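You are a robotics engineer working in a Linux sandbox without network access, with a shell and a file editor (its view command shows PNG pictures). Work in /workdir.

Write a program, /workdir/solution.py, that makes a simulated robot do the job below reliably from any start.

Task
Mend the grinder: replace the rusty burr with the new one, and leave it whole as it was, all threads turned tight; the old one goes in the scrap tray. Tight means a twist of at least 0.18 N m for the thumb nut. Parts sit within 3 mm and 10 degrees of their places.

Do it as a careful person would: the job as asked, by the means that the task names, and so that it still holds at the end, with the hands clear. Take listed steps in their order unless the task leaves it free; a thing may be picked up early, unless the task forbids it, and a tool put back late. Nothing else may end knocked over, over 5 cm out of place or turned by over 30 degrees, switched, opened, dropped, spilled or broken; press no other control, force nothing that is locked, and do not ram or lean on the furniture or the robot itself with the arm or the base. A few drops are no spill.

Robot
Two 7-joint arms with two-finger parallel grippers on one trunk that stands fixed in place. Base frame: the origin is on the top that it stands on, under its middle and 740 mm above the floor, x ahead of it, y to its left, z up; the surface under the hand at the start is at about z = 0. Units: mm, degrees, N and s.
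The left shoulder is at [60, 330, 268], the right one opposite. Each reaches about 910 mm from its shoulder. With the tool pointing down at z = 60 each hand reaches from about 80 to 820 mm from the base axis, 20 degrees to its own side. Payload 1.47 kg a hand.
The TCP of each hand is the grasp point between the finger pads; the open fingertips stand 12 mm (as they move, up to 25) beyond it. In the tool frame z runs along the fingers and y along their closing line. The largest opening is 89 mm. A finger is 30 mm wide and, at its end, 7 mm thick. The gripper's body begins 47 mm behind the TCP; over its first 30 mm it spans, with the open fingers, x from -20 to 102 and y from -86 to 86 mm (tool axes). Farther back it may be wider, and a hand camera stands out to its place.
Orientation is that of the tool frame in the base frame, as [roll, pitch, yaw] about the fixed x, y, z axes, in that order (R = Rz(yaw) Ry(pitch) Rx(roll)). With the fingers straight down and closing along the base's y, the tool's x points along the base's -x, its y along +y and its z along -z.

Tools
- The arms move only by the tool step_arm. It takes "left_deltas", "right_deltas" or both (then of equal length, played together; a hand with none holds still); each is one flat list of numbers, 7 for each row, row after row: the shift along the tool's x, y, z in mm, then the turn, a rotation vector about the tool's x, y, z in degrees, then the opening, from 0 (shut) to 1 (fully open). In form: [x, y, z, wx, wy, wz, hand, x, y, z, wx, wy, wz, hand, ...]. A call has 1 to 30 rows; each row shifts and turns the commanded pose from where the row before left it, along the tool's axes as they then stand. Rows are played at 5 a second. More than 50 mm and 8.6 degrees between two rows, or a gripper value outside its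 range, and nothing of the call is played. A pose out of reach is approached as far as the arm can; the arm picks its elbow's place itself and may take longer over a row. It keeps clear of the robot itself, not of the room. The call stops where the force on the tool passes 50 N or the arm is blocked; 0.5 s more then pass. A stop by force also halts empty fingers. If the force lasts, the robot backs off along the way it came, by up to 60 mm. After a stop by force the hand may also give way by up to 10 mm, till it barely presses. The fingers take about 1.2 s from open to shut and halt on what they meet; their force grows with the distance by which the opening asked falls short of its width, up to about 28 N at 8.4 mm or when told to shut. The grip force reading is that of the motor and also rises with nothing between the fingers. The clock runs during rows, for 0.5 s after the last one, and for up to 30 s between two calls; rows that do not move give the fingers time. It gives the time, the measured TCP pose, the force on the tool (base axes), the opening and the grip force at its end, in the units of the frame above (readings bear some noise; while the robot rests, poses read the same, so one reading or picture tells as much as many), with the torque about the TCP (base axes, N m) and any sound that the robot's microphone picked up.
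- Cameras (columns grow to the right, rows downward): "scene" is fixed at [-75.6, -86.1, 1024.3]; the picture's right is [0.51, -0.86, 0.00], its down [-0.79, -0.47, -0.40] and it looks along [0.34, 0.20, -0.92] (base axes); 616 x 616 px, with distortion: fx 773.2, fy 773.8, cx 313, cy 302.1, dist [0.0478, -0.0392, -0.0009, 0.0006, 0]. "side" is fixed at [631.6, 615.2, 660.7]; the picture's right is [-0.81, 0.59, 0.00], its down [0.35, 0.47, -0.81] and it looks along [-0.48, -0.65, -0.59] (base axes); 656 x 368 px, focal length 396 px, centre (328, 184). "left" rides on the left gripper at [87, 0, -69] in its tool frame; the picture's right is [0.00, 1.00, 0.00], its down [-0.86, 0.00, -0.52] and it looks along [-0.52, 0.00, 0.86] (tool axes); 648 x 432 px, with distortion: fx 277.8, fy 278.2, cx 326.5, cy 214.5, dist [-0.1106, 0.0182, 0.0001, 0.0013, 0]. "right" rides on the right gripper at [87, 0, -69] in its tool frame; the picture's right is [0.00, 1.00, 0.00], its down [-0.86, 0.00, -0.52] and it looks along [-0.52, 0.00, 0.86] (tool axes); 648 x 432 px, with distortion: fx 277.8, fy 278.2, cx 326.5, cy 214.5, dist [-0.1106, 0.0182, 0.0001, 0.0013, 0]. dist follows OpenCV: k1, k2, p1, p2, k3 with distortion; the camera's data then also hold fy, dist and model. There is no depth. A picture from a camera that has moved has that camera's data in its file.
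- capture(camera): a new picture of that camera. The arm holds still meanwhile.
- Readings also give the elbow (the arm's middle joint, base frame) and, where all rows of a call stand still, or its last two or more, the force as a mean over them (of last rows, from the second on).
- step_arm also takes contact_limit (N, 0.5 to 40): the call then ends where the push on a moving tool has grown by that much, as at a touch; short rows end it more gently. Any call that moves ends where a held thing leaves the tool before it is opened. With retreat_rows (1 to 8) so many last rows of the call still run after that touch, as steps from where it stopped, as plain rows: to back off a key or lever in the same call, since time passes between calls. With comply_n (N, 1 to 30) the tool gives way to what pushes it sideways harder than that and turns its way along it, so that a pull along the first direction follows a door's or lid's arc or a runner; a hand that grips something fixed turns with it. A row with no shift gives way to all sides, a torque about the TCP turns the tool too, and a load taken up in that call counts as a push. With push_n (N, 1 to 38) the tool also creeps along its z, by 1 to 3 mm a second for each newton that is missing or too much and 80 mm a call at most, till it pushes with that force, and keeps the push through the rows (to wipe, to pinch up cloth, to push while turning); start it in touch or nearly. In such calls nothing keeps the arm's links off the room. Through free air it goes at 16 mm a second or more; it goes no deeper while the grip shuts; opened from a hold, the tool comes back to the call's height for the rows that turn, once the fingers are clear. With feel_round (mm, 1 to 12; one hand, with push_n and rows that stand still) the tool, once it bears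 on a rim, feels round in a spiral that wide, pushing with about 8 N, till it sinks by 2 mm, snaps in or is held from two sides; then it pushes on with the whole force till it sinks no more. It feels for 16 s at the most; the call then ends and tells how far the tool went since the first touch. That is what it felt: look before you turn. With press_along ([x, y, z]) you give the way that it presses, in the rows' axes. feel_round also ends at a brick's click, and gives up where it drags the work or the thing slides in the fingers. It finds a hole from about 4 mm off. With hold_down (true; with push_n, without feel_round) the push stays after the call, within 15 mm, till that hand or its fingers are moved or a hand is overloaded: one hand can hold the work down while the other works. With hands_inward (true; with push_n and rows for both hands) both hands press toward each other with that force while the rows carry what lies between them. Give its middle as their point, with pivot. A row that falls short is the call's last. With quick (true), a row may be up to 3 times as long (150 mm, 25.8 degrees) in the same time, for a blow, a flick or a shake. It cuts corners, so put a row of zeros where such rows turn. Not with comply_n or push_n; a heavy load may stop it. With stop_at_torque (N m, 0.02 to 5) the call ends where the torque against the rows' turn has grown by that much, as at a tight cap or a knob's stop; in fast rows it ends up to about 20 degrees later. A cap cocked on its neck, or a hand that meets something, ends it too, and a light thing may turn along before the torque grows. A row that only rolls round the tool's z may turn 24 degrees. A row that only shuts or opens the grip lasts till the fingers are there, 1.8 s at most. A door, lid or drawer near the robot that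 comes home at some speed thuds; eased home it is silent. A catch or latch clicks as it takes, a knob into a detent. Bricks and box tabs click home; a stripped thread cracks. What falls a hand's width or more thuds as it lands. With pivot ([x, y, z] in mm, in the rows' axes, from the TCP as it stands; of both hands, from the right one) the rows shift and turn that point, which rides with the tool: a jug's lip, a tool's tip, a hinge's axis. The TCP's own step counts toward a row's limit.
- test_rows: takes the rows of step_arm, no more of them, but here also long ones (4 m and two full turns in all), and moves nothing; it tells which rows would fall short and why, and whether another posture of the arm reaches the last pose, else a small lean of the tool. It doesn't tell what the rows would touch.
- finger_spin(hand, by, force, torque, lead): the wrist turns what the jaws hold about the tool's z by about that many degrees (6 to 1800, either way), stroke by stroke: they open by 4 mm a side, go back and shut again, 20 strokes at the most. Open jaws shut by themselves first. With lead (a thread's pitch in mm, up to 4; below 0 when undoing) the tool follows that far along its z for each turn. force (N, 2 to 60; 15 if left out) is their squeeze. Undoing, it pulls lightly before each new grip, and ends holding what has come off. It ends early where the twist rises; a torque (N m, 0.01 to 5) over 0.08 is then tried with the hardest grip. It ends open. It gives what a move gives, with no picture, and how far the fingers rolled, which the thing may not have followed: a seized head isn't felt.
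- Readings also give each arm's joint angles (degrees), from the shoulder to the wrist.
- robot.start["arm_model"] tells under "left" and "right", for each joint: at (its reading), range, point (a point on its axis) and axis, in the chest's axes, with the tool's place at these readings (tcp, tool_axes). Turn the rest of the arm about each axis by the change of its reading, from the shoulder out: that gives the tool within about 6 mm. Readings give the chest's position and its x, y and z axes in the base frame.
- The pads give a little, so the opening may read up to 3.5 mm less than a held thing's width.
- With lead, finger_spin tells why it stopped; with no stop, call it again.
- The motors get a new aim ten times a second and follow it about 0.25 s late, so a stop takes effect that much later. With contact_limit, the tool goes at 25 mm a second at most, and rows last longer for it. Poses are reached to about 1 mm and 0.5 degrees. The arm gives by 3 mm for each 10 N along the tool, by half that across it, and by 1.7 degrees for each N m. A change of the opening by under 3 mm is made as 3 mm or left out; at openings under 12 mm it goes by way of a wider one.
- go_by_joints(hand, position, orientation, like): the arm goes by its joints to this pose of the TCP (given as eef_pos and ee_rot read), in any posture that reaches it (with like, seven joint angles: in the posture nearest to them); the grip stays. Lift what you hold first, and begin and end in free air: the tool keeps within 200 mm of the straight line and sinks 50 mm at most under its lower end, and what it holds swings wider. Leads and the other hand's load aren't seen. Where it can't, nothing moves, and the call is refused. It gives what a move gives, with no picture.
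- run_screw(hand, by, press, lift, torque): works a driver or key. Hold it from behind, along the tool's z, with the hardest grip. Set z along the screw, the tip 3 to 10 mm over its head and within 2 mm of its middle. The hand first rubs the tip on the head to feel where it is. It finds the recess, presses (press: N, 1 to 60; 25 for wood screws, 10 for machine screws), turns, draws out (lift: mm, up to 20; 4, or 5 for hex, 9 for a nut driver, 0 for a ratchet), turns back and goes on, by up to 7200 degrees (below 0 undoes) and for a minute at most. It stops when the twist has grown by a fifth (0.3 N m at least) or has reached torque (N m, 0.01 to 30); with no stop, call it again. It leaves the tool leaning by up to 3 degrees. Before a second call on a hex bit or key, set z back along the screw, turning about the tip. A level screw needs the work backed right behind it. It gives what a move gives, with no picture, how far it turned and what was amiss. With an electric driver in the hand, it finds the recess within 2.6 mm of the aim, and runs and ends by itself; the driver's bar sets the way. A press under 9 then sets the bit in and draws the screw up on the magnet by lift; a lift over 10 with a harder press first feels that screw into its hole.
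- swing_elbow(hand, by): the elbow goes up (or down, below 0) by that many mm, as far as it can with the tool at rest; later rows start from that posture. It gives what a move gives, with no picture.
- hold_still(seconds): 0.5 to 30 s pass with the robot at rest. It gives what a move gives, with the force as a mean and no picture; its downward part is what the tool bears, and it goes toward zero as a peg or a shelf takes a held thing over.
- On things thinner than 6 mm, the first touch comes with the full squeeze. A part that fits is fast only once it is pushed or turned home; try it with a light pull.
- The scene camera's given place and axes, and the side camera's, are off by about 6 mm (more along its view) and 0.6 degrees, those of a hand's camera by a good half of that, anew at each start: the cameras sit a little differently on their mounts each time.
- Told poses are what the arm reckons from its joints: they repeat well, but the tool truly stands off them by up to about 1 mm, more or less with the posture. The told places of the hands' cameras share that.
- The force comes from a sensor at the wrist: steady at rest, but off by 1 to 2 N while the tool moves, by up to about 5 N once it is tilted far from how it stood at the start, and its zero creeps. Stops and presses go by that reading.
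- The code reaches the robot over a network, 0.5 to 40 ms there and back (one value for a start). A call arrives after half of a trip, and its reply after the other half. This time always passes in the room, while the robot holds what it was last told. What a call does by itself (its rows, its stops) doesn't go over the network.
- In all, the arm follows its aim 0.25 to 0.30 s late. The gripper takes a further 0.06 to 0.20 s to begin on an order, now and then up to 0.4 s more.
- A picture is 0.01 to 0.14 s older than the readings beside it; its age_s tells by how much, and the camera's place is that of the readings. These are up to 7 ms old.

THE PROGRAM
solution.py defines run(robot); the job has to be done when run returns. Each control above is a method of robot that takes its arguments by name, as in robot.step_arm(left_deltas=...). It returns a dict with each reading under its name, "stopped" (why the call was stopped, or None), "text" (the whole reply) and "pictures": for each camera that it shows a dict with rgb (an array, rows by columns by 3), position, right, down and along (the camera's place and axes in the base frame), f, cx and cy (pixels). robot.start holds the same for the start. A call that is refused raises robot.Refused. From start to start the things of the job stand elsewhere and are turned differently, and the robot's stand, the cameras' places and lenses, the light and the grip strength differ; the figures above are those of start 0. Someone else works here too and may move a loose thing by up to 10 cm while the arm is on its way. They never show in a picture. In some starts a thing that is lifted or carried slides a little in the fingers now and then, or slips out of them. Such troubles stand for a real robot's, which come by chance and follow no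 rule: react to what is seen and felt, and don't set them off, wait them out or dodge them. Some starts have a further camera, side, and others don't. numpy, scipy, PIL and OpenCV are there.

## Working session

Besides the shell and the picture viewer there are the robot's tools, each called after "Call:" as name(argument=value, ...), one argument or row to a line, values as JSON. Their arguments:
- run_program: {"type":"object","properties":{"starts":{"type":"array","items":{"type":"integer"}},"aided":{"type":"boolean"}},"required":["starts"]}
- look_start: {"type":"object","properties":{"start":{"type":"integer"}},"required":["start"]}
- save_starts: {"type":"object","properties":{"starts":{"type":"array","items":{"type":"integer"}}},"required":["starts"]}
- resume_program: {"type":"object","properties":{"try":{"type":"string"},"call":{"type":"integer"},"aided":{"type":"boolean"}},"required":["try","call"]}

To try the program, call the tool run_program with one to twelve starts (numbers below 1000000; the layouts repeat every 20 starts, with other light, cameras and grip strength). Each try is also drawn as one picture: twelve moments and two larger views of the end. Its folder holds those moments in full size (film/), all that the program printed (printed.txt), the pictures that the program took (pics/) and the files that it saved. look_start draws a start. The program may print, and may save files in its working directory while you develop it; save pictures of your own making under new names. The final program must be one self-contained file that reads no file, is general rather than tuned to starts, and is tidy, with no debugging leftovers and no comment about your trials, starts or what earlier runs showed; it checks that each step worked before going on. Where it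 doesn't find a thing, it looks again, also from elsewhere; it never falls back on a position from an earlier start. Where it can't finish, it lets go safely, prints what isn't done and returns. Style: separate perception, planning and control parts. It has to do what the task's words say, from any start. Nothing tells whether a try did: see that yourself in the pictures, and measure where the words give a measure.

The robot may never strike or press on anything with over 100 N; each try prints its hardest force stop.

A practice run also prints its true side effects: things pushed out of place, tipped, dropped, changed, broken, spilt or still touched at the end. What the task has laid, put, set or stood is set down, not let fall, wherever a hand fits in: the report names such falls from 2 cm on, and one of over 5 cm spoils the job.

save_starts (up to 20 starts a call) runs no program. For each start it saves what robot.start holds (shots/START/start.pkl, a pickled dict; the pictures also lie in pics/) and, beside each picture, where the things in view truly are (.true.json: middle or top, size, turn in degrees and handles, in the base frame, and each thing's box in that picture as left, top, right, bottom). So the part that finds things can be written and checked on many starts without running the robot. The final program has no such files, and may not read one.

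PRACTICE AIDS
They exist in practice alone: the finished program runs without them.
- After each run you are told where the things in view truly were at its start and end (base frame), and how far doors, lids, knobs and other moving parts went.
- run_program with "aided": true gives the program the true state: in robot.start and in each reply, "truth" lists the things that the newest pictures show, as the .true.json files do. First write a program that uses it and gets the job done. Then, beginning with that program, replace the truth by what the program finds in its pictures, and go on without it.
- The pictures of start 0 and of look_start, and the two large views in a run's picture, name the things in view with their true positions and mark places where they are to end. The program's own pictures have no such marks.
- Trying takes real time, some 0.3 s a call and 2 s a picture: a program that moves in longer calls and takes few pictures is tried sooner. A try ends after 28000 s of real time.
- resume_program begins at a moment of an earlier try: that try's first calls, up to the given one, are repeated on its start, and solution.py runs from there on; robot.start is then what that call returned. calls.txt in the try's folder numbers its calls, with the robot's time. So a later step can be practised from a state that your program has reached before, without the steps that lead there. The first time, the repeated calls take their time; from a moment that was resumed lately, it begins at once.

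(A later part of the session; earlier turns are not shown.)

```bash
cd /workdir; cat src/g1.py src/s1.py src/m1.py
```

```text
"""Mends a hand coffee grinder: swaps the rusty burr for the new one and closes it up again.

The file has five parts: geometry, what is known of the things, perception, planning and control.
Lengths are in mm, angles in degrees, and poses are 4 x 4 matrices in the base frame.
"""
import math
import re
from contextlib import suppress
from dataclasses import dataclass, replace
from enum import Enum
from functools import cached_property, lru_cache
from itertools import chain, islice, product

import cv2
import numpy as np
from numpy.linalg import inv, norm
from scipy import ndimage
from scipy.spatial.transform import Rotation

# ---------------------------------------------------------------------------- geometry

AHEAD, LEFT, UP = np.eye(3)


def wrap(angle, period=360.0):
    return (angle + period / 2) % period - period / 2


def heading(angle):
    return np.array([math.cos(math.radians(angle)), math.sin(math.radians(angle)), 0.0])


def bearing(vector):
    return math.degrees(math.atan2(vector[1], vector[0]))


def unit(vectors):
    return vectors / np.maximum(norm(vectors, axis=-1, keepdims=True), 1e-9)


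def turn(axis, angle):
    return Rotation.from_rotvec(np.asarray(axis, float) * angle, degrees=True).as_matrix()


def frame(at=(0, 0, 0), axes=np.eye(3)):
    pose = np.eye(4)
    pose[:3, :3], pose[:3, 3] = axes, at
    return pose


def apply(pose, points):
    return points @ pose[:3, :3].T + pose[:3, 3]


def shifted(pose, by):
    return frame(by) @ pose


def nudge(step):
    """The motion of a shift and a rotation vector, given as six numbers."""
    return frame(step[:3], turn(step[3:], 1.0))


def tilt_of(pose):
    return math.degrees(math.acos(np.clip(pose[2, 2], -1, 1)))


def gap(a, b):
    """The level distance between two poses."""
    return norm(a[:2, 3] - b[:2, 3])


def alike(a, b, distance, angle):
    """Whether two poses differ by no more than that."""
    cosine = (np.trace(a[:3, :3].T @ b[:3, :3]) - 1) / 2
    return norm(a[:3, 3] - b[:3, 3]) <= distance and cosine >= math.cos(math.radians(angle))


def grid(*ranges):
    return np.stack(np.meshgrid(*ranges, indexing='ij'), -1).astype(float)


def disc(radius, step):
    """Level offsets on a square lattice, out to the radius."""
    offsets = grid(*[step * np.arange(-int(radius / step), int(radius / step) + 1)] * 2, [0]).reshape(-1, 3)
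    return offsets[norm(offsets, axis=1) <= radius]


class Shape:
    """A rigid thing made of turned solids and boxes, as voxels, surface points and edges.

    lathes: (colour, centre, profile); the profile's (radius, height) points go round it anticlockwise.
    boxes: (colour, lowest corner, highest corner).
    hollow: the corners of a box that is cut out, and whose edges do not show.
    """

    def __init__(self, lathes=(), boxes=(), hollow=((0, 0, 0), (0, 0, 0))):
        self.lathes = [(c, np.array(at, float), np.array(p, float)) for c, at, p in lathes]
        self.boxes = [(c, np.array(lo, float), np.array(hi, float)) for c, lo, hi in boxes]
        spans = [(lo, hi) for _, lo, hi in self.boxes]
        for _, at, profile in self.lathes:
            r, z = profile[:, 0].max(), profile[:, 1]
            spans.append((at + [-r, -r, z.min()], at + [r, r, z.max()]))
        low, high = np.min(spans, (0, 1)), np.max(spans, (0, 1))
        self.middle, self.size = (low + high) / 2, norm(high - low)
        self.spacing = self.size / 45
        self._fill(np.floor(low) - 2, np.ceil(high) + 2, hollow)
        self._trace()

    def with_part(self, part, height):
        rise = height * UP
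        return Shape(self.lathes + [(c, at + rise, p) for c, at, p in part.lathes],
                     self.boxes + [(c, lo + rise, hi + rise) for c, lo, hi in part.boxes])

    def _fill(self, low, high, hollow):
        x, y, z = np.ix_(*[np.arange(a, b) + 0.5 for a, b in zip(low, high)])
        labels = np.zeros((x.size, y.size, z.size), np.uint8)
        for colour, at, profile in self.lathes:
            section = np.zeros((4 * z.size, 4 * (x.size + y.size)), np.uint8)
            cv2.fillPoly(section, [np.int32(4 * (profile + [0, at[2] - low[2]]))], 1)
            labels[section[np.int32(4 * (z - low[2])), np.int32(4 * np.hypot(x - at[0], y - at[1]))] > 0] = colour
        for colour, lo, hi in [*self.boxes, (0, *hollow)]:
            labels[(x > lo[0]) & (x < hi[0]) & (y > lo[1]) & (y < hi[1]) & (z > lo[2]) & (z < hi[2])] = colour
        self.corner, self.core = low, ndimage.binary_erosion(labels > 0)
        cells = np.random.default_rng(0).permutation(np.argwhere((labels > 0) & ~self.core))
        self.skin, self.colours = np.float32(cells + low + 0.5), labels[tuple(cells.T)]
        density = ndimage.gaussian_filter(np.float32(labels > 0), 1.0)
        self.normals = unit(np.stack([density[tuple((cells[:1500] - step).T)] - density[tuple((cells[:1500] + step).T)]
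                                      for step in np.eye(3, dtype=int)], 1))

    def _trace(self):
        """Rows of a point on a sharp edge, the edge's direction and the normals of its two faces."""
        rows = []
        for _, at, profile in self.lathes:
            sides = unit(np.diff(profile, axis=0))
            for (r, z), before, after in zip(profile[1:], sides, sides[1:]):
                for angle in np.linspace(0, 360, int(6.3 * r / self.spacing), endpoint=False):
                    out = heading(angle)
                    rows.append([at + r * out + z * UP, heading(angle + 90),
                                 before[1] * out - before[0] * UP, after[1] * out - after[0] * UP])
        for _, lo, hi in self.boxes:
            for k in range(3):
                along, a, b = np.roll(np.eye(3), -k, axis=0)
                count = int((hi - lo)[k] / self.spacing)
                for p, q in ((a, b), (a, -b), (-a, b), (-a, -b)):
                    for s in (np.arange(count) + 0.5) / max(count, 1) * 2 - 1:
                        rows.append([(lo + hi) / 2 + (hi - lo) / 2 * (p + q + s * along), along, p, q])
        self.edges = np.array(rows)

    def _limbs(self, eye):
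        """Where lines of sight graze the turned solids."""
        points, tangents = [], []
        for _, at, profile in self.lathes:
            off = eye - at
            for (r0, z0), (r1, z1) in zip(profile, profile[1:]):
                cosine = (r0 + (r1 - r0) * (off[2] - z0) / (z1 - z0)) / (norm(off[:2]) + 1e-6) if z1 > z0 else 2
                count = round(math.hypot(r1 - r0, z1 - z0) / self.spacing)
                for sign in (1, -1) if abs(cosine) < 1 else ():
                    out = heading(bearing(off) + sign * math.degrees(math.acos(cosine)))
                    side = (r1 - r0) * out + (z1 - z0) * UP
                    points += [at + r0 * out + z0 * UP + side * (k + 0.5) / count for k in range(count)]
                    tangents += [unit(side)] * count
        return np.reshape(points, (-1, 3)), np.reshape(tangents, (-1, 3))

    def hides(self, points, eye):
        """Whether the shape lies between each point and the eye, all in its own frame."""
        steps = np.arange(1.5, self.size, 1.5)[:, None, None]
        cells = np.int32(points - self.corner + steps * unit(eye - points))
        return self.core.flat[np.ravel_multi_index(cells.T, self.core.shape, mode='clip')].any(1)

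    def outline(self, eye):
        """Points, directions and weights of the edges seen from the eye; silhouettes weigh most."""
        facing = (np.einsum('nkd,nd->nk', self.edges[:, 2:], eye - self.edges[:, 0]) > 0).sum(1)
        limbs, along = self._limbs(eye)
        points = np.vstack([self.edges[facing > 0, 0], limbs])
        tangents = np.vstack([self.edges[facing > 0, 1], along])
        weights = np.r_[np.where(facing[facing > 0] == 1, 1.0, 0.4), np.ones(len(limbs))]
        seen = ~self.hides(points, eye)
        return points[seen], tangents[seen], weights[seen]

    def face(self, eye):
        """Surface points that are seen from the eye, with their colours."""
        front = np.flatnonzero((self.normals * unit(eye - self.skin[:len(self.normals)])).sum(1) > 0.45)[:200]
        seen = front[~self.hides(self.skin[front], eye)]
        return self.skin[seen], self.colours[seen]

    @lru_cache(maxsize=None)
    def template(self, direction):
        """A sparse outline and face, as seen from a whole-numbered direction."""
        eye = self.middle + 400 * unit(np.array(direction, float))
        outline, (points, colours) = self.outline(eye), self.face(eye)
        some = np.random.default_rng(0).permutation(len(outline[0]))[:60]
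        few = np.concatenate([np.flatnonzero(colours == c)[:14] for c in set(colours)])
        return [a[some] for a in outline], (points[few], colours[few])


# ---------------------------------------------------------------------------- the things

# Mean and spread of log red/green, log green/blue and log green, relative to the table's wood.
COLOURS = np.array([
    [(0.02, 0.01, -0.25), (0.055, 0.06, 0.38)],
    [(0.26, 0.80, -0.50), (0.09, 0.24, 0.50)],
    [(0.42, 0.36, -0.40), (0.12, 0.22, 0.45)],
    [(-0.03, -0.15, -1.25), (0.09, 0.11, 0.35)],
    [(0.40, 0.33, -1.00), (0.09, 0.18, 0.35)],
    [(0.35, 0.38, -0.90), (0.08, 0.15, 0.45)],
    [(0.41, 0.05, -1.40), (0.08, 0.10, 0.40)],
    [(-0.02, -0.06, -0.30), (0.08, 0.12, 0.35)],
    [(0.10, -0.10, -2.00), (0.25, 0.40, 0.55)],
    [(-0.30, -0.67, -0.95), (0.12, 0.14, 0.40)],
    [(-0.14, -0.21, 0.30), (0.04, 0.06, 0.20)],
    [(0.01, 0.46, 0.33), (0.06, 0.10, 0.20)]], np.float32)
TABLE, BRASS, COPPER, IRON, WALNUT, BEECH, RUST, STEEL, HOLE, BLUE, PAPER, GLINT = range(len(COLOURS))


@dataclass(eq=False)
class Part:
    name: str
    shape: Shape
    period: int = 0  # the turn after which it looks the same when upright; 0 if it is round
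    rests: tuple = ()  # roll and pitch of the ways it can lie, besides standing upright
    seat: float = 0  # the height of its foot in the grinder
    grip: float = 0  # the height of the TCP above its foot in the working grasp
    width: float = 0  # between the fingers in that grasp
    necks: tuple = ()  # middle and width of round places that can be grasped from any side
    ends: tuple = ()  # middle, width and slant of places that can be grasped from above and below
    topple: float = 0  # let go at up to this tilt, it settles upright


def round_hole(radius, height):
    return HOLE, (0, 0, height), [(0, -0.6), (radius, -0.6), (radius, 0.6), (0, 0.6)]


def square_hole(height):
    return HOLE, (-4, -4, height - 0.6), (4, 4, height + 0.6)


def burr(name, colour):
    profile = [(0, 0), (16.5, 0), (9.9, 22.4), (8.75, 22.4), (8.75, 56), (0, 56)]
    shape = Shape([(colour, (0, 0, 0), profile)], [square_hole(0.3), square_hole(56)])
    return Part(name, shape, 90, rests=((0, 98),), seat=66, grip=68, width=17.3,
                necks=(((0, 0, 45), 17.5), ((0, 0, 33), 17.5)), ends=(((0, 0, 28), 56, 0),), topple=12)


OLD_BURR, NEW_BURR = burr('rusty burr', RUST), burr('new burr', STEEL)
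NUT = Part('thumb nut', Shape(
    [(BRASS, (0, 0, 0), [(0, 0), (13.5, 0), (13.5, 13), (8.1, 13), (7, 17.3), (0, 20)]), round_hole(3, 0.3)]),
    rests=((0, 90), (0, 153)), seat=164, grip=27, width=27, necks=(((0, 0, 7), 27),), ends=(((0, 0, 10), 20, 0),), topple=24)
CRANK = Part('crank', Shape(
    [(IRON, (0, 0, 0), [(0, 0), (11, 0), (11, 14), (0, 14)]),
     (BEECH, (79, 0, 0), [(0, 3), (5.5, 3), (11.5, 21), (12.3, 33), (5.5, 40), (0, 40)])],
    [(IRON, (5, -6.5, 0), (86.5, 6.5, 3)), square_hole(14)]), 360,
    rests=((85, 0), (-85, 0), (152, -14), (-152, -14)), seat=150, grip=27, width=22,
    necks=(((79, 0, 28), 24.6), ((0, 0, 7), 22)), ends=(((0, 0, 7), 14, 0),), topple=12)
LID = Part('lid', Shape(
    [(COPPER, (0, 0, 0), [(0, 16.5), (12.5, 16.5), (34, 12), (42, 6.5), (42, 0), (44.5, 0), (44.5, 6.3), (50.2, 6.3),
                          (50.2, 7.7), (35.4, 16.6), (12.2, 20.3), (12.2, 36), (0, 36)]),
     (BRASS, (0, 0, 0), [(0, 34), (12.2, 34), (12.2, 36), (0, 36)]), round_hole(5.8, 17), round_hole(5.8, 36)]),
    rests=((0, 143), (0, 180)), seat=114, grip=46, width=25, necks=(((0, 0, 29), 25),),
    ends=(((44, 0, 5.2), 10.8, 31),), topple=12)
TRAY = Part('scrap tray', Shape(boxes=[(BLUE, (-68, -53, 0), (68, 53, 26.6))], hollow=((-65, -50, 4), (65, 50, 28))), 180)
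TRAY.shape.edges = TRAY.shape.edges[(abs(TRAY.shape.edges[:, 0, :2]) < (60, 45)).any(1)]  # its corners are rounded
LEAFLET = Part('leaflet', Shape(boxes=[(PAPER, (-210, 0, 0), (210, 305, 3))]), 360, rests=((60, 0),))
BODY = Part('grinder', Shape(
    [(COPPER, (0, 0, 0), [(21, 84), (27, 84), (46, 104), (49.7, 120), (46.3, 120), (44, 104), (21, 89), (21, 84)]),
     (BRASS, (0, -68, 30), [(0, -7), (7, -3), (7, 3), (0, 7)]),
     (STEEL, (0, 0, 0), [(0, 84), (3.5, 84), (3.5, 174), (0, 174)])],
    [(WALNUT, (-60.5, -60.5, 0), (60.5, 60.5, 6.5)), (WALNUT, (-52, -52, 6.5), (52, 52, 76)),
     (WALNUT, (-58.7, -58.7, 76), (58.7, 58.7, 83.6)),
     (IRON, (60, -11.5, 0), (82.7, 11.5, 3)), (IRON, (-82.7, -11.5, 0), (-60, 11.5, 3))]), 360)
MAST = Part('foot of the mast', Shape([(IRON, (0, 0, 0), [(0, 0), (48, 0), (48, 90), (0, 90)])],
                                      [(IRON, (-95, -30, 90), (74, 30, 106))]), 360)
FIXTURES = (BODY, LEAFLET, MAST)
COVER = (LID, CRANK, NUT)
SPINDLE_TIP = 174
TRAY_FLOOR, TRAY_INSIDE = 4, (65, 50)
LOOSE_HEIGHT = 60  # of the tallest loose thing, wherever it may have been moved to
PITCH = 1.0  # of the nut's thread
FINGERTIP = 24.5  # beyond the TCP
FULL_OPENING = 88.7
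OPENING = 44  # for travelling and looking


@lru_cache(maxsize=None)
def grinder_with(parts):
    shape = BODY.shape
    for part in parts:
        shape = shape.with_part(part.shape, part.seat)
    return Part('grinder', shape, 360)


def finger_boxes(opening):
    """Opposite corners of boxes round both fingers and their links, in the tool frame."""
    half = opening / 2
    boxes = [((-10, half, 12), (10, half + 8, FINGERTIP)), ((-15, half, -8), (15, half + 12, 12)),
             ((-15, half, -25), (15, half + 20, -8)), ((-15, half, -47), (15, half + 32, -25))]
    return [np.multiply(box, (1, side, 1)) for box in boxes for side in (1, -1)]


def box_points(low, high, step):
    """Points on the faces of a box, at most a step apart."""
    points = grid(*[np.linspace(a, b, 2 + int(abs(b - a) / step)) for a, b in zip(low, high)]).reshape(-1, 3)
    return points[((points == low) | (points == high)).any(1)]


@lru_cache(maxsize=None)
def hand_points(opening):
    """Points all over the fingers, the gripper's body, its camera and the wrist, in the tool frame."""
    side = opening / 2 + 42
    body = [((-20, -side, -77), (20, side, -47)), ((20, -25, -100), (102, 25, -47)), ((-45, -65, -150), (45, 65, -77))]
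    groups = (finger_boxes(opening), 9), (body, 16), ([((-75, -75, -300), (75, 75, -170))], 30)
    return np.vstack([box_points(*box, step) for boxes, step in groups for box in boxes])


@lru_cache(maxsize=None)
def swept_points(opening):
    """The hand's points and those that its fingers pass as they shut."""
    passed = [box_points(*box, 5) for width in range(0, opening, 16) for box in finger_boxes(width)[:4]]
    return np.vstack([hand_points(opening), *passed])
```

```bash
cd /workdir; cat src/p1.py src/p2.py
```

```text
# ---------------------------------------------------------------------------- perception

def sample(image, pixels):
    return cv2.remap(image, np.float32(pixels), None, cv2.INTER_LINEAR)


def swell(image, radius):
    size = 2 * max(1, round(radius)) + 1
    return cv2.dilate(image, cv2.getStructuringElement(cv2.MORPH_ELLIPSE, (size, size)))


def commonest(hues, guess, widths):
    """Moves a guessed colour to the middle of those that are like it."""
    for width in widths:
        near = hues[(abs(hues - guess) < width * np.array([0.1, 0.14, 0.5])).all(1)]
        guess = np.median(near, 0) if len(near) > 200 else guess
    return guess


class Mount:
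    """How a camera truly sits, relative to the place that is told for it, and in what colour it shows the table."""

    def __init__(self, slack):
        self.pose, self.slack, self.table = np.eye(4), slack, None


class Picture:
    def __init__(self, shot, mount, tool=None, opening=0):
        self.rgb, self.mount = shot['rgb'], mount
        self.told = frame(shot['position'], np.column_stack([shot['right'], shot['down'], shot['along']]))
        self.focal = np.float32([shot['f'], shot.get('fy', shot['f'])])
        self.centre, self.lens = np.float32([shot['cx'], shot['cy']]), shot.get('dist', [0] * 5)
        self.tone = cv2.GaussianBlur(np.log(np.float32(self.rgb) + 15), (0, 0), 0.7)
        self.fingers = np.zeros(self.rgb.shape[:2], np.uint8)
        for lo, hi in finger_boxes(opening) if tool is not None else ():
            corners = self.project(apply(tool, np.array(list(product(*zip(lo, hi))))))
            cv2.fillConvexPoly(self.fingers, cv2.convexHull(np.int32(corners)), 1)
        self.fingers = swell(self.fingers, 8)

    @property
    def eye(self):
        return (self.told @ self.mount.pose)[:3, 3]

    def scale(self, point):
        """Pixels to a mm at that point."""
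        return self.focal[0] / norm(point - self.eye)

    def project(self, points, mount=None):
        to_camera = inv(self.told @ (self.mount.pose if mount is None else mount))
        seen = apply(to_camera.astype(points.dtype), points)
        depth = np.maximum(seen[..., 2], 1)
        x, y = seen[..., 0] / depth, seen[..., 1] / depth
        k1, k2, p1, p2, k3 = map(float, self.lens)
        r = np.minimum(x * x + y * y, 9)
        stretch = 1 + r * (k1 + r * (k2 + r * k3)) + 2 * (p1 * y + p2 * x)
        return np.stack([x * stretch + p2 * r, y * stretch + p1 * r], -1) * self.focal + self.centre

    def read(self, layers, pixels, layer=0):
        """The layers' values at the pixels; outside the picture they read as on its border."""
        rows, columns = self.fingers.shape
        u, v = np.clip(pixels[..., 0] + 0.5, 0, columns - 1), np.clip(pixels[..., 1] + 0.5, 0, rows - 1)
        return layers.ravel()[(np.int32(layer) * rows + np.int32(v)) * columns + np.int32(u)]

    def covered(self, things, depth):
        """The pixels taken up by these things (pairs of part and pose), as far as they are nearer than depth."""
        mask = np.zeros_like(self.fingers)
        for part, pose in things:
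            points = apply(pose, part.shape.skin)
            dots = np.int32(self.project(points[norm(points - self.eye, axis=1) < depth]) + 0.5)
            dots = dots[((dots >= 0) & (dots < mask.shape[::-1])).all(1)]
            own = np.zeros_like(mask)
            own[dots[:, 1], dots[:, 0]] = 1
            mask |= swell(own, 1 + 1.5 * self.scale(apply(pose, part.shape.middle)))
        return mask

    def hidden(self, things=(), depth=np.inf):
        mask = self.covered(things, depth) | self.fingers
        mask[:3] = mask[-3:] = mask[:, :3] = mask[:, -3:] = 1
        return mask > 0

    @cached_property
    def likeness(self):
        """For each known colour, how much each pixel looks like it, in percent."""
        red, green, blue = cv2.split(np.log(np.float32(cv2.GaussianBlur(self.rgb, (0, 0), 0.8)) + 8))
        hues = np.dstack([red - green, green - blue, green])
        if self.mount.table is None:
            pixels = self.project(grid(np.arange(70, 380, 6), np.arange(-400, 400, 6), [0]).reshape(-1, 3))
            columns, rows = np.int32(pixels[~self.read(self.hidden(), pixels)]).T
            wood = hues[rows, columns] if len(rows) > 200 else hues.reshape(-1, 3)
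            self.mount.table = commonest(wood, np.median(wood, 0), (1.6, 1.0, 0.7))
        hues -= commonest(hues[::3, ::3].reshape(-1, 3), self.mount.table, (0.7, 0.7))
        distances = ((((hues - mean) / spread) ** 2).sum(2) / 7 for mean, spread in COLOURS)
        likeness = np.stack([np.uint8(100.5 / (1 + d * d * d)) for d in distances])
        likeness[BRASS] = np.maximum(likeness[BRASS], likeness[GLINT])
        return likeness

    @cached_property
    def contours(self):
        """For eight directions across an edge, how clearly each pixel lies on such an edge, in percent."""
        down, right = np.gradient(self.tone, axis=(0, 1))
        slopes = [norm(float(x) * right + float(y) * down, axis=2) for x, y, _ in map(heading, np.arange(8) * 22.5)]
        excesses = (np.maximum(slopes[k] - 1.5 * slopes[k - 4], 0) ** 2 for k in range(8))
        return np.stack([np.uint8(100.5 * e / (e + 0.04 ** 2)) for e in excesses])

    def across(self, points, tangents):
        """The pixels of edge points, and the directions across the edges there."""
        pixels = self.project(points)
        along = unit(self.project(points + tangents / 4) - pixels)
        return pixels, np.c_[-along[:, 1], along[:, 0]]


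class Evidence:
    """Rates poses of a shape by the edges and colours of one picture, with a tolerance in pixels."""

    UNSEEN = np.uint8(25)

    def __init__(self, picture, hidden, tolerance):
        self.picture = picture
        self.contours = np.stack([np.where(hidden, self.UNSEEN, swell(c * ~hidden, tolerance)) for c in picture.contours])
        self.likeness = np.where(hidden, self.UNSEEN, picture.likeness)

    def rate(self, outline, face, pose, shifts=np.zeros((1, 3))):
        """A figure from 0 to 1 for each shift of the pose."""
        (points, tangents, weights), (skin, colours), picture = outline, face, self.picture
        _, across = picture.across(apply(pose, points), tangents @ pose[:3, :3].T)
        direction = np.round(np.degrees(np.arctan2(across[:, 1], across[:, 0])) / 22.5) % 8
        pixels = picture.project(np.float32(apply(pose, np.vstack([points, skin]))) + np.float32(shifts[:, None]))
        edges = picture.read(self.contours, pixels[:, :len(points)], direction) @ weights / weights.sum() / 100
        alike = picture.read(self.likeness, pixels[:, len(points):], colours)
        kinds, counts = np.unique(colours, return_counts=True)
        shares = np.sqrt(counts) / np.sqrt(counts).sum()
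        return edges * np.prod([(0.05 + alike[:, colours == c].mean(1) / 100) ** s for c, s in zip(kinds, shares)], 0) / 1.05

    def judge(self, shape, pose):
        eye = apply(inv(pose), self.picture.eye)
        return float(self.rate(shape.outline(eye), shape.face(eye), pose)[0])


def match_edges(picture, hidden, shape, pose, reach):
    """For the shape's outline: points, the nearest edge pixels within reach, directions across, weights."""
    points, tangents, weights = shape.outline(apply(inv(pose), picture.eye))
    pixels, across = picture.across(apply(pose, points), tangents @ pose[:3, :3].T)
    steps = np.arange(-2.5 * reach - 1.5, 2.5 * reach + 1.6, 0.5)
    profile = sample(picture.tone, pixels[:, None] + steps[:, None] * across[:, None])
    slope = norm(profile[:, 2:] - profile[:, :-2], axis=2)
    before, here, after, steps = slope[:, :-2], slope[:, 1:-1], slope[:, 2:], steps[2:-2]
    merit = ((here >= after) & (here > before)) * np.sqrt(here) * np.exp(-steps ** 2 / (2 * reach ** 2))
    best = np.arange(len(points)), merit.argmax(1)
    bend = np.minimum(before[best] - 2 * here[best] + after[best], -1e-6)
    found = pixels + (steps[best[1]] + np.clip((before[best] - after[best]) / (4 * bend), -1, 1))[:, None] * across
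    clarity = (merit[best] > 0) * here[best] ** 2 / (here[best] ** 2 + 0.1 ** 2)
    return points, found, across, weights * clarity * ~picture.read(hidden, found) * ~picture.read(hidden, pixels)


def fit(shape, pose, views, slack, start=4.0, mount=None):
    """Moves the pose till the shape's outline lies on the edges of the views (pairs of picture and hidden pixels).

    slack is how far it may be off along and about the base axes, start how far (mm) edges are sought at first.
    With a mount, that is corrected too.
    """
    prior = np.r_[slack, mount.slack if mount else []] ** -2.0
    moved = np.zeros(len(prior))
    for share in (1, 0.75, 0.5, 0.35, 0.25, 0.15, 0.1):
        middle = frame(apply(pose, shape.middle))
        reaches = [max(1.0, share * start * picture.scale(middle[:3, 3])) for picture, _ in views]
        matches = [match_edges(*view, shape, pose, reach) for view, reach in zip(views, reaches)]

        def misses(step):
            trial = middle @ nudge(step[:6]) @ inv(middle) @ pose
            seat = mount.pose @ nudge(step[6:]) if mount else None
            return np.concatenate([((picture.project(apply(trial, points), seat) - found) * across).sum(1) / reach
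                                   for (picture, _), (points, found, across, _), reach in zip(views, matches, reaches)])

        step = np.zeros(len(prior))
        miss = misses(step)
        slopes = np.array([(misses(0.01 * e) - miss) / 0.01 for e in np.eye(len(prior))]).T
        for _ in range(4):
            weights = np.concatenate([m[3] for m in matches]) / (1 + 4 * (miss + slopes @ step) ** 2) / 2
            step = -np.linalg.solve(slopes.T @ (weights[:, None] * slopes) + np.diag(prior),
                                    slopes.T @ (weights * miss) + prior * moved)
        moved += step
        pose = middle @ nudge(step[:6]) @ inv(middle) @ pose
        if mount:
            mount.pose = mount.pose @ nudge(step[6:])
    return pose


def resting_poses(part, rests=((0, 0),)):
    """Poses of the part on the table with its middle over the origin: each roll and pitch at all yaws."""
    shape, poses = part.shape, []
    for roll, pitch in rests:
        axes = turn(LEFT, pitch) @ turn(AHEAD, roll)
        rest = frame(-axes @ shape.middle, axes)
        rest[2, 3] -= apply(rest, shape.skin)[:, 2].min() - 0.5
        period = part.period if pitch % 180 == 0 == roll else 360
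        step = min(20, max(7.5 if len(rests) < 8 else 12, 900 / shape.size))
        poses += [frame(axes=turn(UP, yaw)) @ rest for yaw in np.arange(0, period or 1, step)]
    return poses


def search(part, picture, hidden, places, poses, ground=None):
    """The likeliest poses of the part with its middle over one of the places, as (rating, pose), best first.

    ground, if given, tells the heights under points, and the part is made to rest on it.
    """
    shape, found = part.shape, []
    height = apply(poses[0], shape.middle)
    scale = picture.scale(places.mean(0) + height) if len(places) else 1
    rarest = min(set(shape.colours), key=lambda c: (picture.likeness[c] > 50).sum() if (shape.colours == c).mean() > 0.1 else 1e9)
    near = swell(np.uint8((picture.likeness[rarest] > 50) & ~hidden), 0.3 * shape.size * scale)
    places = places[picture.read(near, picture.project(places + height)) > 0]
    evidence = Evidence(picture, hidden, (1.5 + shape.size / 100) * scale)
    tiles = np.round((places - places[:1]) / (0.3 * picture.eye[2]))
    for tile in np.unique(tiles, axis=0):
        spots = places[(tiles == tile).all(1)]
        centre = spots.mean(0)
        for pose in (shifted(p, centre) for p in poses):
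            direction = np.round(4 * unit(apply(inv(pose), picture.eye) - shape.middle))
            shifts = spots - centre
            if ground:
                points = apply(pose, shape.skin[:150])
                shifts[:, 2] = (ground(points + shifts[:, None]) - points[:, 2]).max(1)
            ratings = evidence.rate(*shape.template(tuple(direction)), pose, shifts)
            found.append((ratings.max(), shifted(pose, shifts[ratings.argmax()])))
    distinct = []
    for _, pose in sorted(found, key=lambda f: -f[0]):
        if len(distinct) < 6 and not any(same_pose(part, pose, other, 12, 25) for other in distinct):
            distinct.append(pose)
    fitted = [fit(shape, pose, [(picture, hidden)], FREE_SLACK if ground else rest_slack(part, pose)) for pose in distinct]
    evidence = Evidence(picture, hidden, 1)
    return sorted(((evidence.judge(shape, pose), pose) for pose in fitted), key=lambda f: -f[0])


def same_pose(part, a, b, distance, angle):
    apart = norm(apply(a, part.shape.middle) - apply(b, part.shape.middle))
    axes = (0, 2) if part.period == 360 else (2,)
    return apart < distance and all(a[:3, k] @ b[:3, k] > math.cos(math.radians(angle)) for k in axes)


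FREE_SLACK = 6, 6, 6, 10, 10, 15


def rest_slack(part, pose):
    if tilt_of(pose) < 1:
        return 8, 8, 0.05, 0.01, 0.01, 15 if part.period else 0.01
    return 8, 8, 1, 4, 4, 15


def settled(part, pose, floor):
    """Where a part that is let go in this pose comes to rest on a floor of that height."""
    if tilt_of(pose) < 35:
        pose = frame(pose[:3, 3], turn(swing(pose[:3, 2], UP), 1.0) @ pose[:3, :3])
    return shifted(pose, UP * (floor + 0.5 - apply(pose, part.shape.skin)[:, 2].min()))


def square_up(pose, picture, height):
    """Centres and turns an upright burr's pose on the dark square bore in its top."""
    spots = disc(7.25, 0.25) + height * UP
    for _ in range(4):
        light = np.exp(sample(picture.tone, picture.project(apply(pose, spots))[None])[0].mean(1))
        low, high = np.percentile(light, (15, 80))
        dark = np.clip(2 * (high - light) / (high - low + 1e-6) - 0.5, 0, 1) + 1e-9
        plane = spots[:, 0] + 1j * spots[:, 1]
        centre = dark @ plane / dark.sum()
        yaw = np.angle(-dark @ (plane - centre) ** 4, deg=True) / 4
        pose = pose @ frame((centre.real, centre.imag, 0), turn(UP, yaw))
    return pose


def find_leaflet(views):
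    """The pose of the leaning leaflet that has paper within its rim and bare table round its foot; or None."""
    half, length, _ = LEAFLET.shape.boxes[0][2]
    spots = grid(np.linspace(14 - half, half - 14, 8), [14, 0.2 * length, 0.4 * length, 0.75 * length], [0]).reshape(-1, 3)
    below = spots[spots[:, 1] == 14] * (1, -1, 1)
    beside = grid([-half - 14, half + 14], np.linspace(14, length / 2, 6), [0]).reshape(-1, 3)
    points, signs = np.vstack([spots, below, beside]), np.r_[np.ones(len(spots)), -np.ones(len(below) + len(beside))]
    papers = [cv2.blur(np.float32(picture.likeness[PAPER]) - picture.likeness[TABLE], (5, 5)) * ~hidden for picture, hidden in views]
    places, best = grid(np.arange(200, 700, 14), np.arange(-500, 500, 14), [0]).reshape(-1, 3), (0, None)
    for yaw in range(-150, -29, 4):
        pose = frame(axes=turn(UP, yaw) @ turn(AHEAD, LEAFLET.rests[0][0]))
        placed = np.float32(apply(pose, points) + places[:, None])
        ratings = sum(picture.read(paper, picture.project(placed)) @ signs for (picture, _), paper in zip(views, papers))
        best = max(best, (ratings.max() / len(points), shifted(pose, places[ratings.argmax()])), key=lambda s: s[0])
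    return fit(LEAFLET.shape, best[1], views, (10, 10, 0.05, 0.5, 0.5, 3), 10) if best[0] > 120 else None


class World:
    """Where the things are believed to be, and where else something stands on the table."""

    CORNER, CELL, LAYER = np.array([-100, -700, 0]), 10, 20

    def __init__(self, posts):
        """posts: where the robot's own columns stand."""
        self.poses, self.posts = {MAST: np.eye(4)}, np.array(posts)[:, :2]
        self.cells = self.CORNER + grid(np.arange(90), np.arange(145), np.arange(16)) * (self.CELL, self.CELL, self.LAYER)
        self.solid = np.ones(self.cells.shape[:3], bool)

    def things(self, but=None):
        return [(part, pose) for part, pose in self.poses.items() if part is not but]

    def seat(self, part):
        return shifted(self.poses[BODY], part.seat * UP)

    def in_hopper(self, pose):
        return gap(pose, self.poses[BODY]) < 50 and pose[2, 3] < SPINDLE_TIP + 5

    def on_spindle(self, pose):
        return self.in_hopper(pose) and gap(pose, self.poses[BODY]) < 8 and tilt_of(pose) < 15

    def over_grinder(self, part, pose):
        middle = apply(inv(self.poses[BODY]) @ pose, part.shape.middle)
        return middle[2] > 70 and norm(middle[:2]) < 100

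    def in_tray(self, part, pose):
        if TRAY not in self.poses:
            return False
        within = inv(self.poses[TRAY]) @ pose
        inside = (abs(apply(within, part.shape.middle)[:2]) < np.subtract(TRAY_INSIDE, 4)).all()
        return inside and apply(within, part.shape.skin)[:, 2].min() < TRAY_FLOOR + 8

    def grinder(self):
        """The grinder as one thing, with whatever covers its hopper."""
        return grinder_with(tuple(p for p in COVER if p in self.poses and self.on_spindle(self.poses[p])))

    def place_grinder(self, pose):
        motion = pose @ inv(self.poses[BODY])
        riding = [part for part, at in self.things() if self.on_spindle(at)]
        self.poses.update({part: motion @ self.poses[part] for part in riding})

    def carve(self, picture):
        """Marks as free the space through which the picture sees bare table from steeply above."""
        bare = cv2.medianBlur(np.uint8(picture.likeness[TABLE] > 50), 7) & ~picture.hidden()
        patches, _ = ndimage.label(bare)
        bare = (patches > 0) & (np.bincount(patches.ravel()) > 12000)[patches]
        rays = picture.eye - self.cells
        steep = norm(rays[..., :2], axis=-1) < rays[..., 2]
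        self.solid &= ~(steep & picture.read(bare, picture.project(self.cells)))
        for part, pose in self.things(but=MAST):
            self.locate(part, pose)

    def locate(self, part, pose):
        """Notes the part's pose, and that it accounts for what stands on the table there."""
        self.poses[part] = pose
        under = np.zeros(self.solid.shape[:2], np.uint8)
        under[self.index(apply(pose, part.shape.skin), self.CELL, under.shape)] = 1
        self.solid[swell(under, 2) > 0] = False

    @classmethod
    def index(cls, points, cell, size):
        return tuple(np.clip(np.int32((points[..., k] - cls.CORNER[k]) / cell + 0.5), 0, size[k] - 1) for k in (0, 1))

    def clutter(self):
        """The heights of unknown things; specks do not count."""
        return ndimage.grey_opening(np.float32(self.LAYER * np.cumprod(self.solid, axis=2).sum(2)), 3)

    def heights(self, cell, but=None, clutter=True):
        heights = cv2.resize(self.clutter() * clutter, None, fx=self.CELL / cell, fy=self.CELL / cell, interpolation=cv2.INTER_NEAREST)
        for part, pose in self.things(but):
            points = apply(pose, part.shape.skin)
            np.maximum.at(heights, self.index(points, cell, heights.shape), np.float32(points[:, 2]))
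        return heights

    def places(self, centre, radius, step, breadth=50):
        """Places on the table, or in the tray, round the centre, but not in clutter of more than that breadth."""
        places = np.multiply(centre, (1, 1, 0)) + disc(radius, step)
        deep = ndimage.minimum_filter(self.clutter(), int(breadth / self.CELL) | 1, mode='nearest') > 0
        beside_posts = norm(places[:, None, :2] - self.posts, axis=2).min(1) > 68
        return places[beside_posts & (places[:, 0] > 0) & ~deep[self.index(places, self.CELL, deep.shape)]]

    def hidden(self, part, picture, pose=None):
        """The pixels in which other things would hide the part, anywhere on the table or at this pose."""
        others = [(thing, at) for thing, at in self.things(part) if thing is not TRAY]
        if pose is None:
            return picture.hidden(others)
        if self.over_grinder(part, pose):
            return picture.hidden()
        return picture.hidden(others, norm(apply(pose, part.shape.middle) - picture.eye))

    def sightings(self, part, picture, centre, radius, upright_only=False):
        """Rated poses of the part on the table round the centre, best first."""
        places = self.places(centre, radius, 2.5 + part.shape.size / 60, part.shape.size + 20)
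        if TRAY in self.poses and part is not TRAY:
            places[:, 2] = TRAY_FLOOR * (abs(apply(inv(self.poses[TRAY]), places)[:, :2]) < TRAY_INSIDE).all(1)
        rests = ((0, 0),) + (() if upright_only else part.rests)
        return search(part, picture, self.hidden(part, picture), places, resting_poses(part, rests))

    def propped_sightings(self, part, picture, centre, radius):
        """Rated poses of the part at any tilt, on top of whatever is round the centre."""
        heights = self.heights(2.5, but=part, clutter=False)
        rests = list(product(range(0, 360, 30), (-40, -15, 15, 40)) if part is CRANK else product([0], range(0, 166, 15)))
        places = disc(radius, 2.5 + part.shape.size / 60) + centre - UP * part.shape.middle[2]
        return search(part, picture, picture.hidden(), places, resting_poses(part, rests),
                      lambda points: heights[self.index(points, 2.5, heights.shape)])

    def sighting_on_spindle(self, part, picture):
        """The best rated pose of the part anywhere along the spindle."""
        hidden, best = picture.hidden(), (0, self.seat(part))
        evidence = Evidence(picture, hidden, 1)
        for rise, yaw in product(np.arange(0, SPINDLE_TIP + 2 - part.seat, 6), range(0, part.period or 1, 90)):
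            pose = self.seat(part) @ frame(rise * UP, turn(UP, yaw))
            pose = fit(part.shape, pose, [(picture, hidden)], (1, 1, 2, 2, 2, 8 if part.period else 0.01))
            best = max(best, (evidence.judge(part.shape, pose) - rise / 2000, pose), key=lambda s: s[0])
        return best

    def reconcile(self, part, pictures, guesses, free=True):
        """The rating and pose that suit all the pictures best, starting from each guess; if free, at any tilt too."""
        views = [(picture, self.hidden(part, picture, guesses[0])) for picture in pictures]
        evidence = [Evidence(*view, 1) for view in views]
        fits = [(0, fit(part.shape, pose, views, rest_slack(part, pose))) for pose in guesses]
        fits += [(0.02, fit(part.shape, pose, views, FREE_SLACK)) for pose in guesses if free]
        return max(((np.mean([e.judge(part.shape, pose) for e in evidence]) - doubt, pose) for doubt, pose in fits), key=lambda s: s[0])

    def confirm(self, part, picture):
        """The part's exact pose if the picture shows it close to where it is believed to be, else None."""
        believed = self.poses[part]
        hidden = self.hidden(part, picture, believed)
        pose = fit(part.shape, believed, [(picture, hidden)], rest_slack(part, believed), start=8)
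        if part.period == 90 and tilt_of(pose) < 10:
            pose = square_up(pose, picture, 2 * part.shape.middle[2])
        return pose if Evidence(picture, hidden, 1).judge(part.shape, pose) > 0.36 else None

    def in_view(self, part, picture, pose):
        pixels = picture.project(apply(pose, part.shape.skin[:200]))
        return picture.read(self.hidden(part, picture, pose), pixels).mean() < 0.5

    def agreed(self, part, pictures):
        """The rating and pose of the upright part on which the pictures of the table agree best."""
        found = [s for picture in pictures for s in self.sightings(part, picture, self.poses[BODY][:3, 3], 520, True)[:3]]
        best = 0, None
        for _, pose in sorted(found, key=lambda s: -s[0])[:8]:
            views = [(p, self.hidden(part, p, pose)) for p in pictures if self.in_view(part, p, pose)]
            if len(views) > 1:
                pose = fit(part.shape, pose, views, rest_slack(part, pose))
                best = max(best, (np.mean([Evidence(*view, 2).judge(part.shape, pose) for view in views]), pose), key=lambda s: s[0])
        return best

    def loose(self, but):
        return [(part, pose) for part, pose in self.things(but) if part not in FIXTURES and not self.over_grinder(part, pose)]

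    def review(self, pictures, but):
        """Corrects the poses of the loose things that several of the pictures show."""
        for part, pose in self.loose(but):
            showing = [picture for picture in pictures if self.in_view(part, picture, pose)]
            if len(showing) > 1:
                rating, better = self.reconcile(part, showing, [pose], free=False)
                if rating > 0.4:
                    self.poses[part] = better

    def follow_moves(self, picture, but):
        """Notes the new places of loose things that the picture shows to have been moved. Tells whether there are any."""
        moved = False
        for part, pose in self.loose(but):
            if self.in_view(part, picture, pose) and self.confirm(part, picture) is None:
                for rating, seen in self.sightings(part, picture, pose[:3, 3], 130, tilt_of(pose) < 10)[:1]:
                    if rating > (0.38 if part is TRAY else 0.55) and gap(seen, pose) > 12:
                        self.poses[part], moved = seen, True
        return moved

    def block(self, point):
        """Notes that something stands on the table there."""
        self.solid[norm((self.cells - point)[..., 0, :2], axis=-1) < 40, :4] = True
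```

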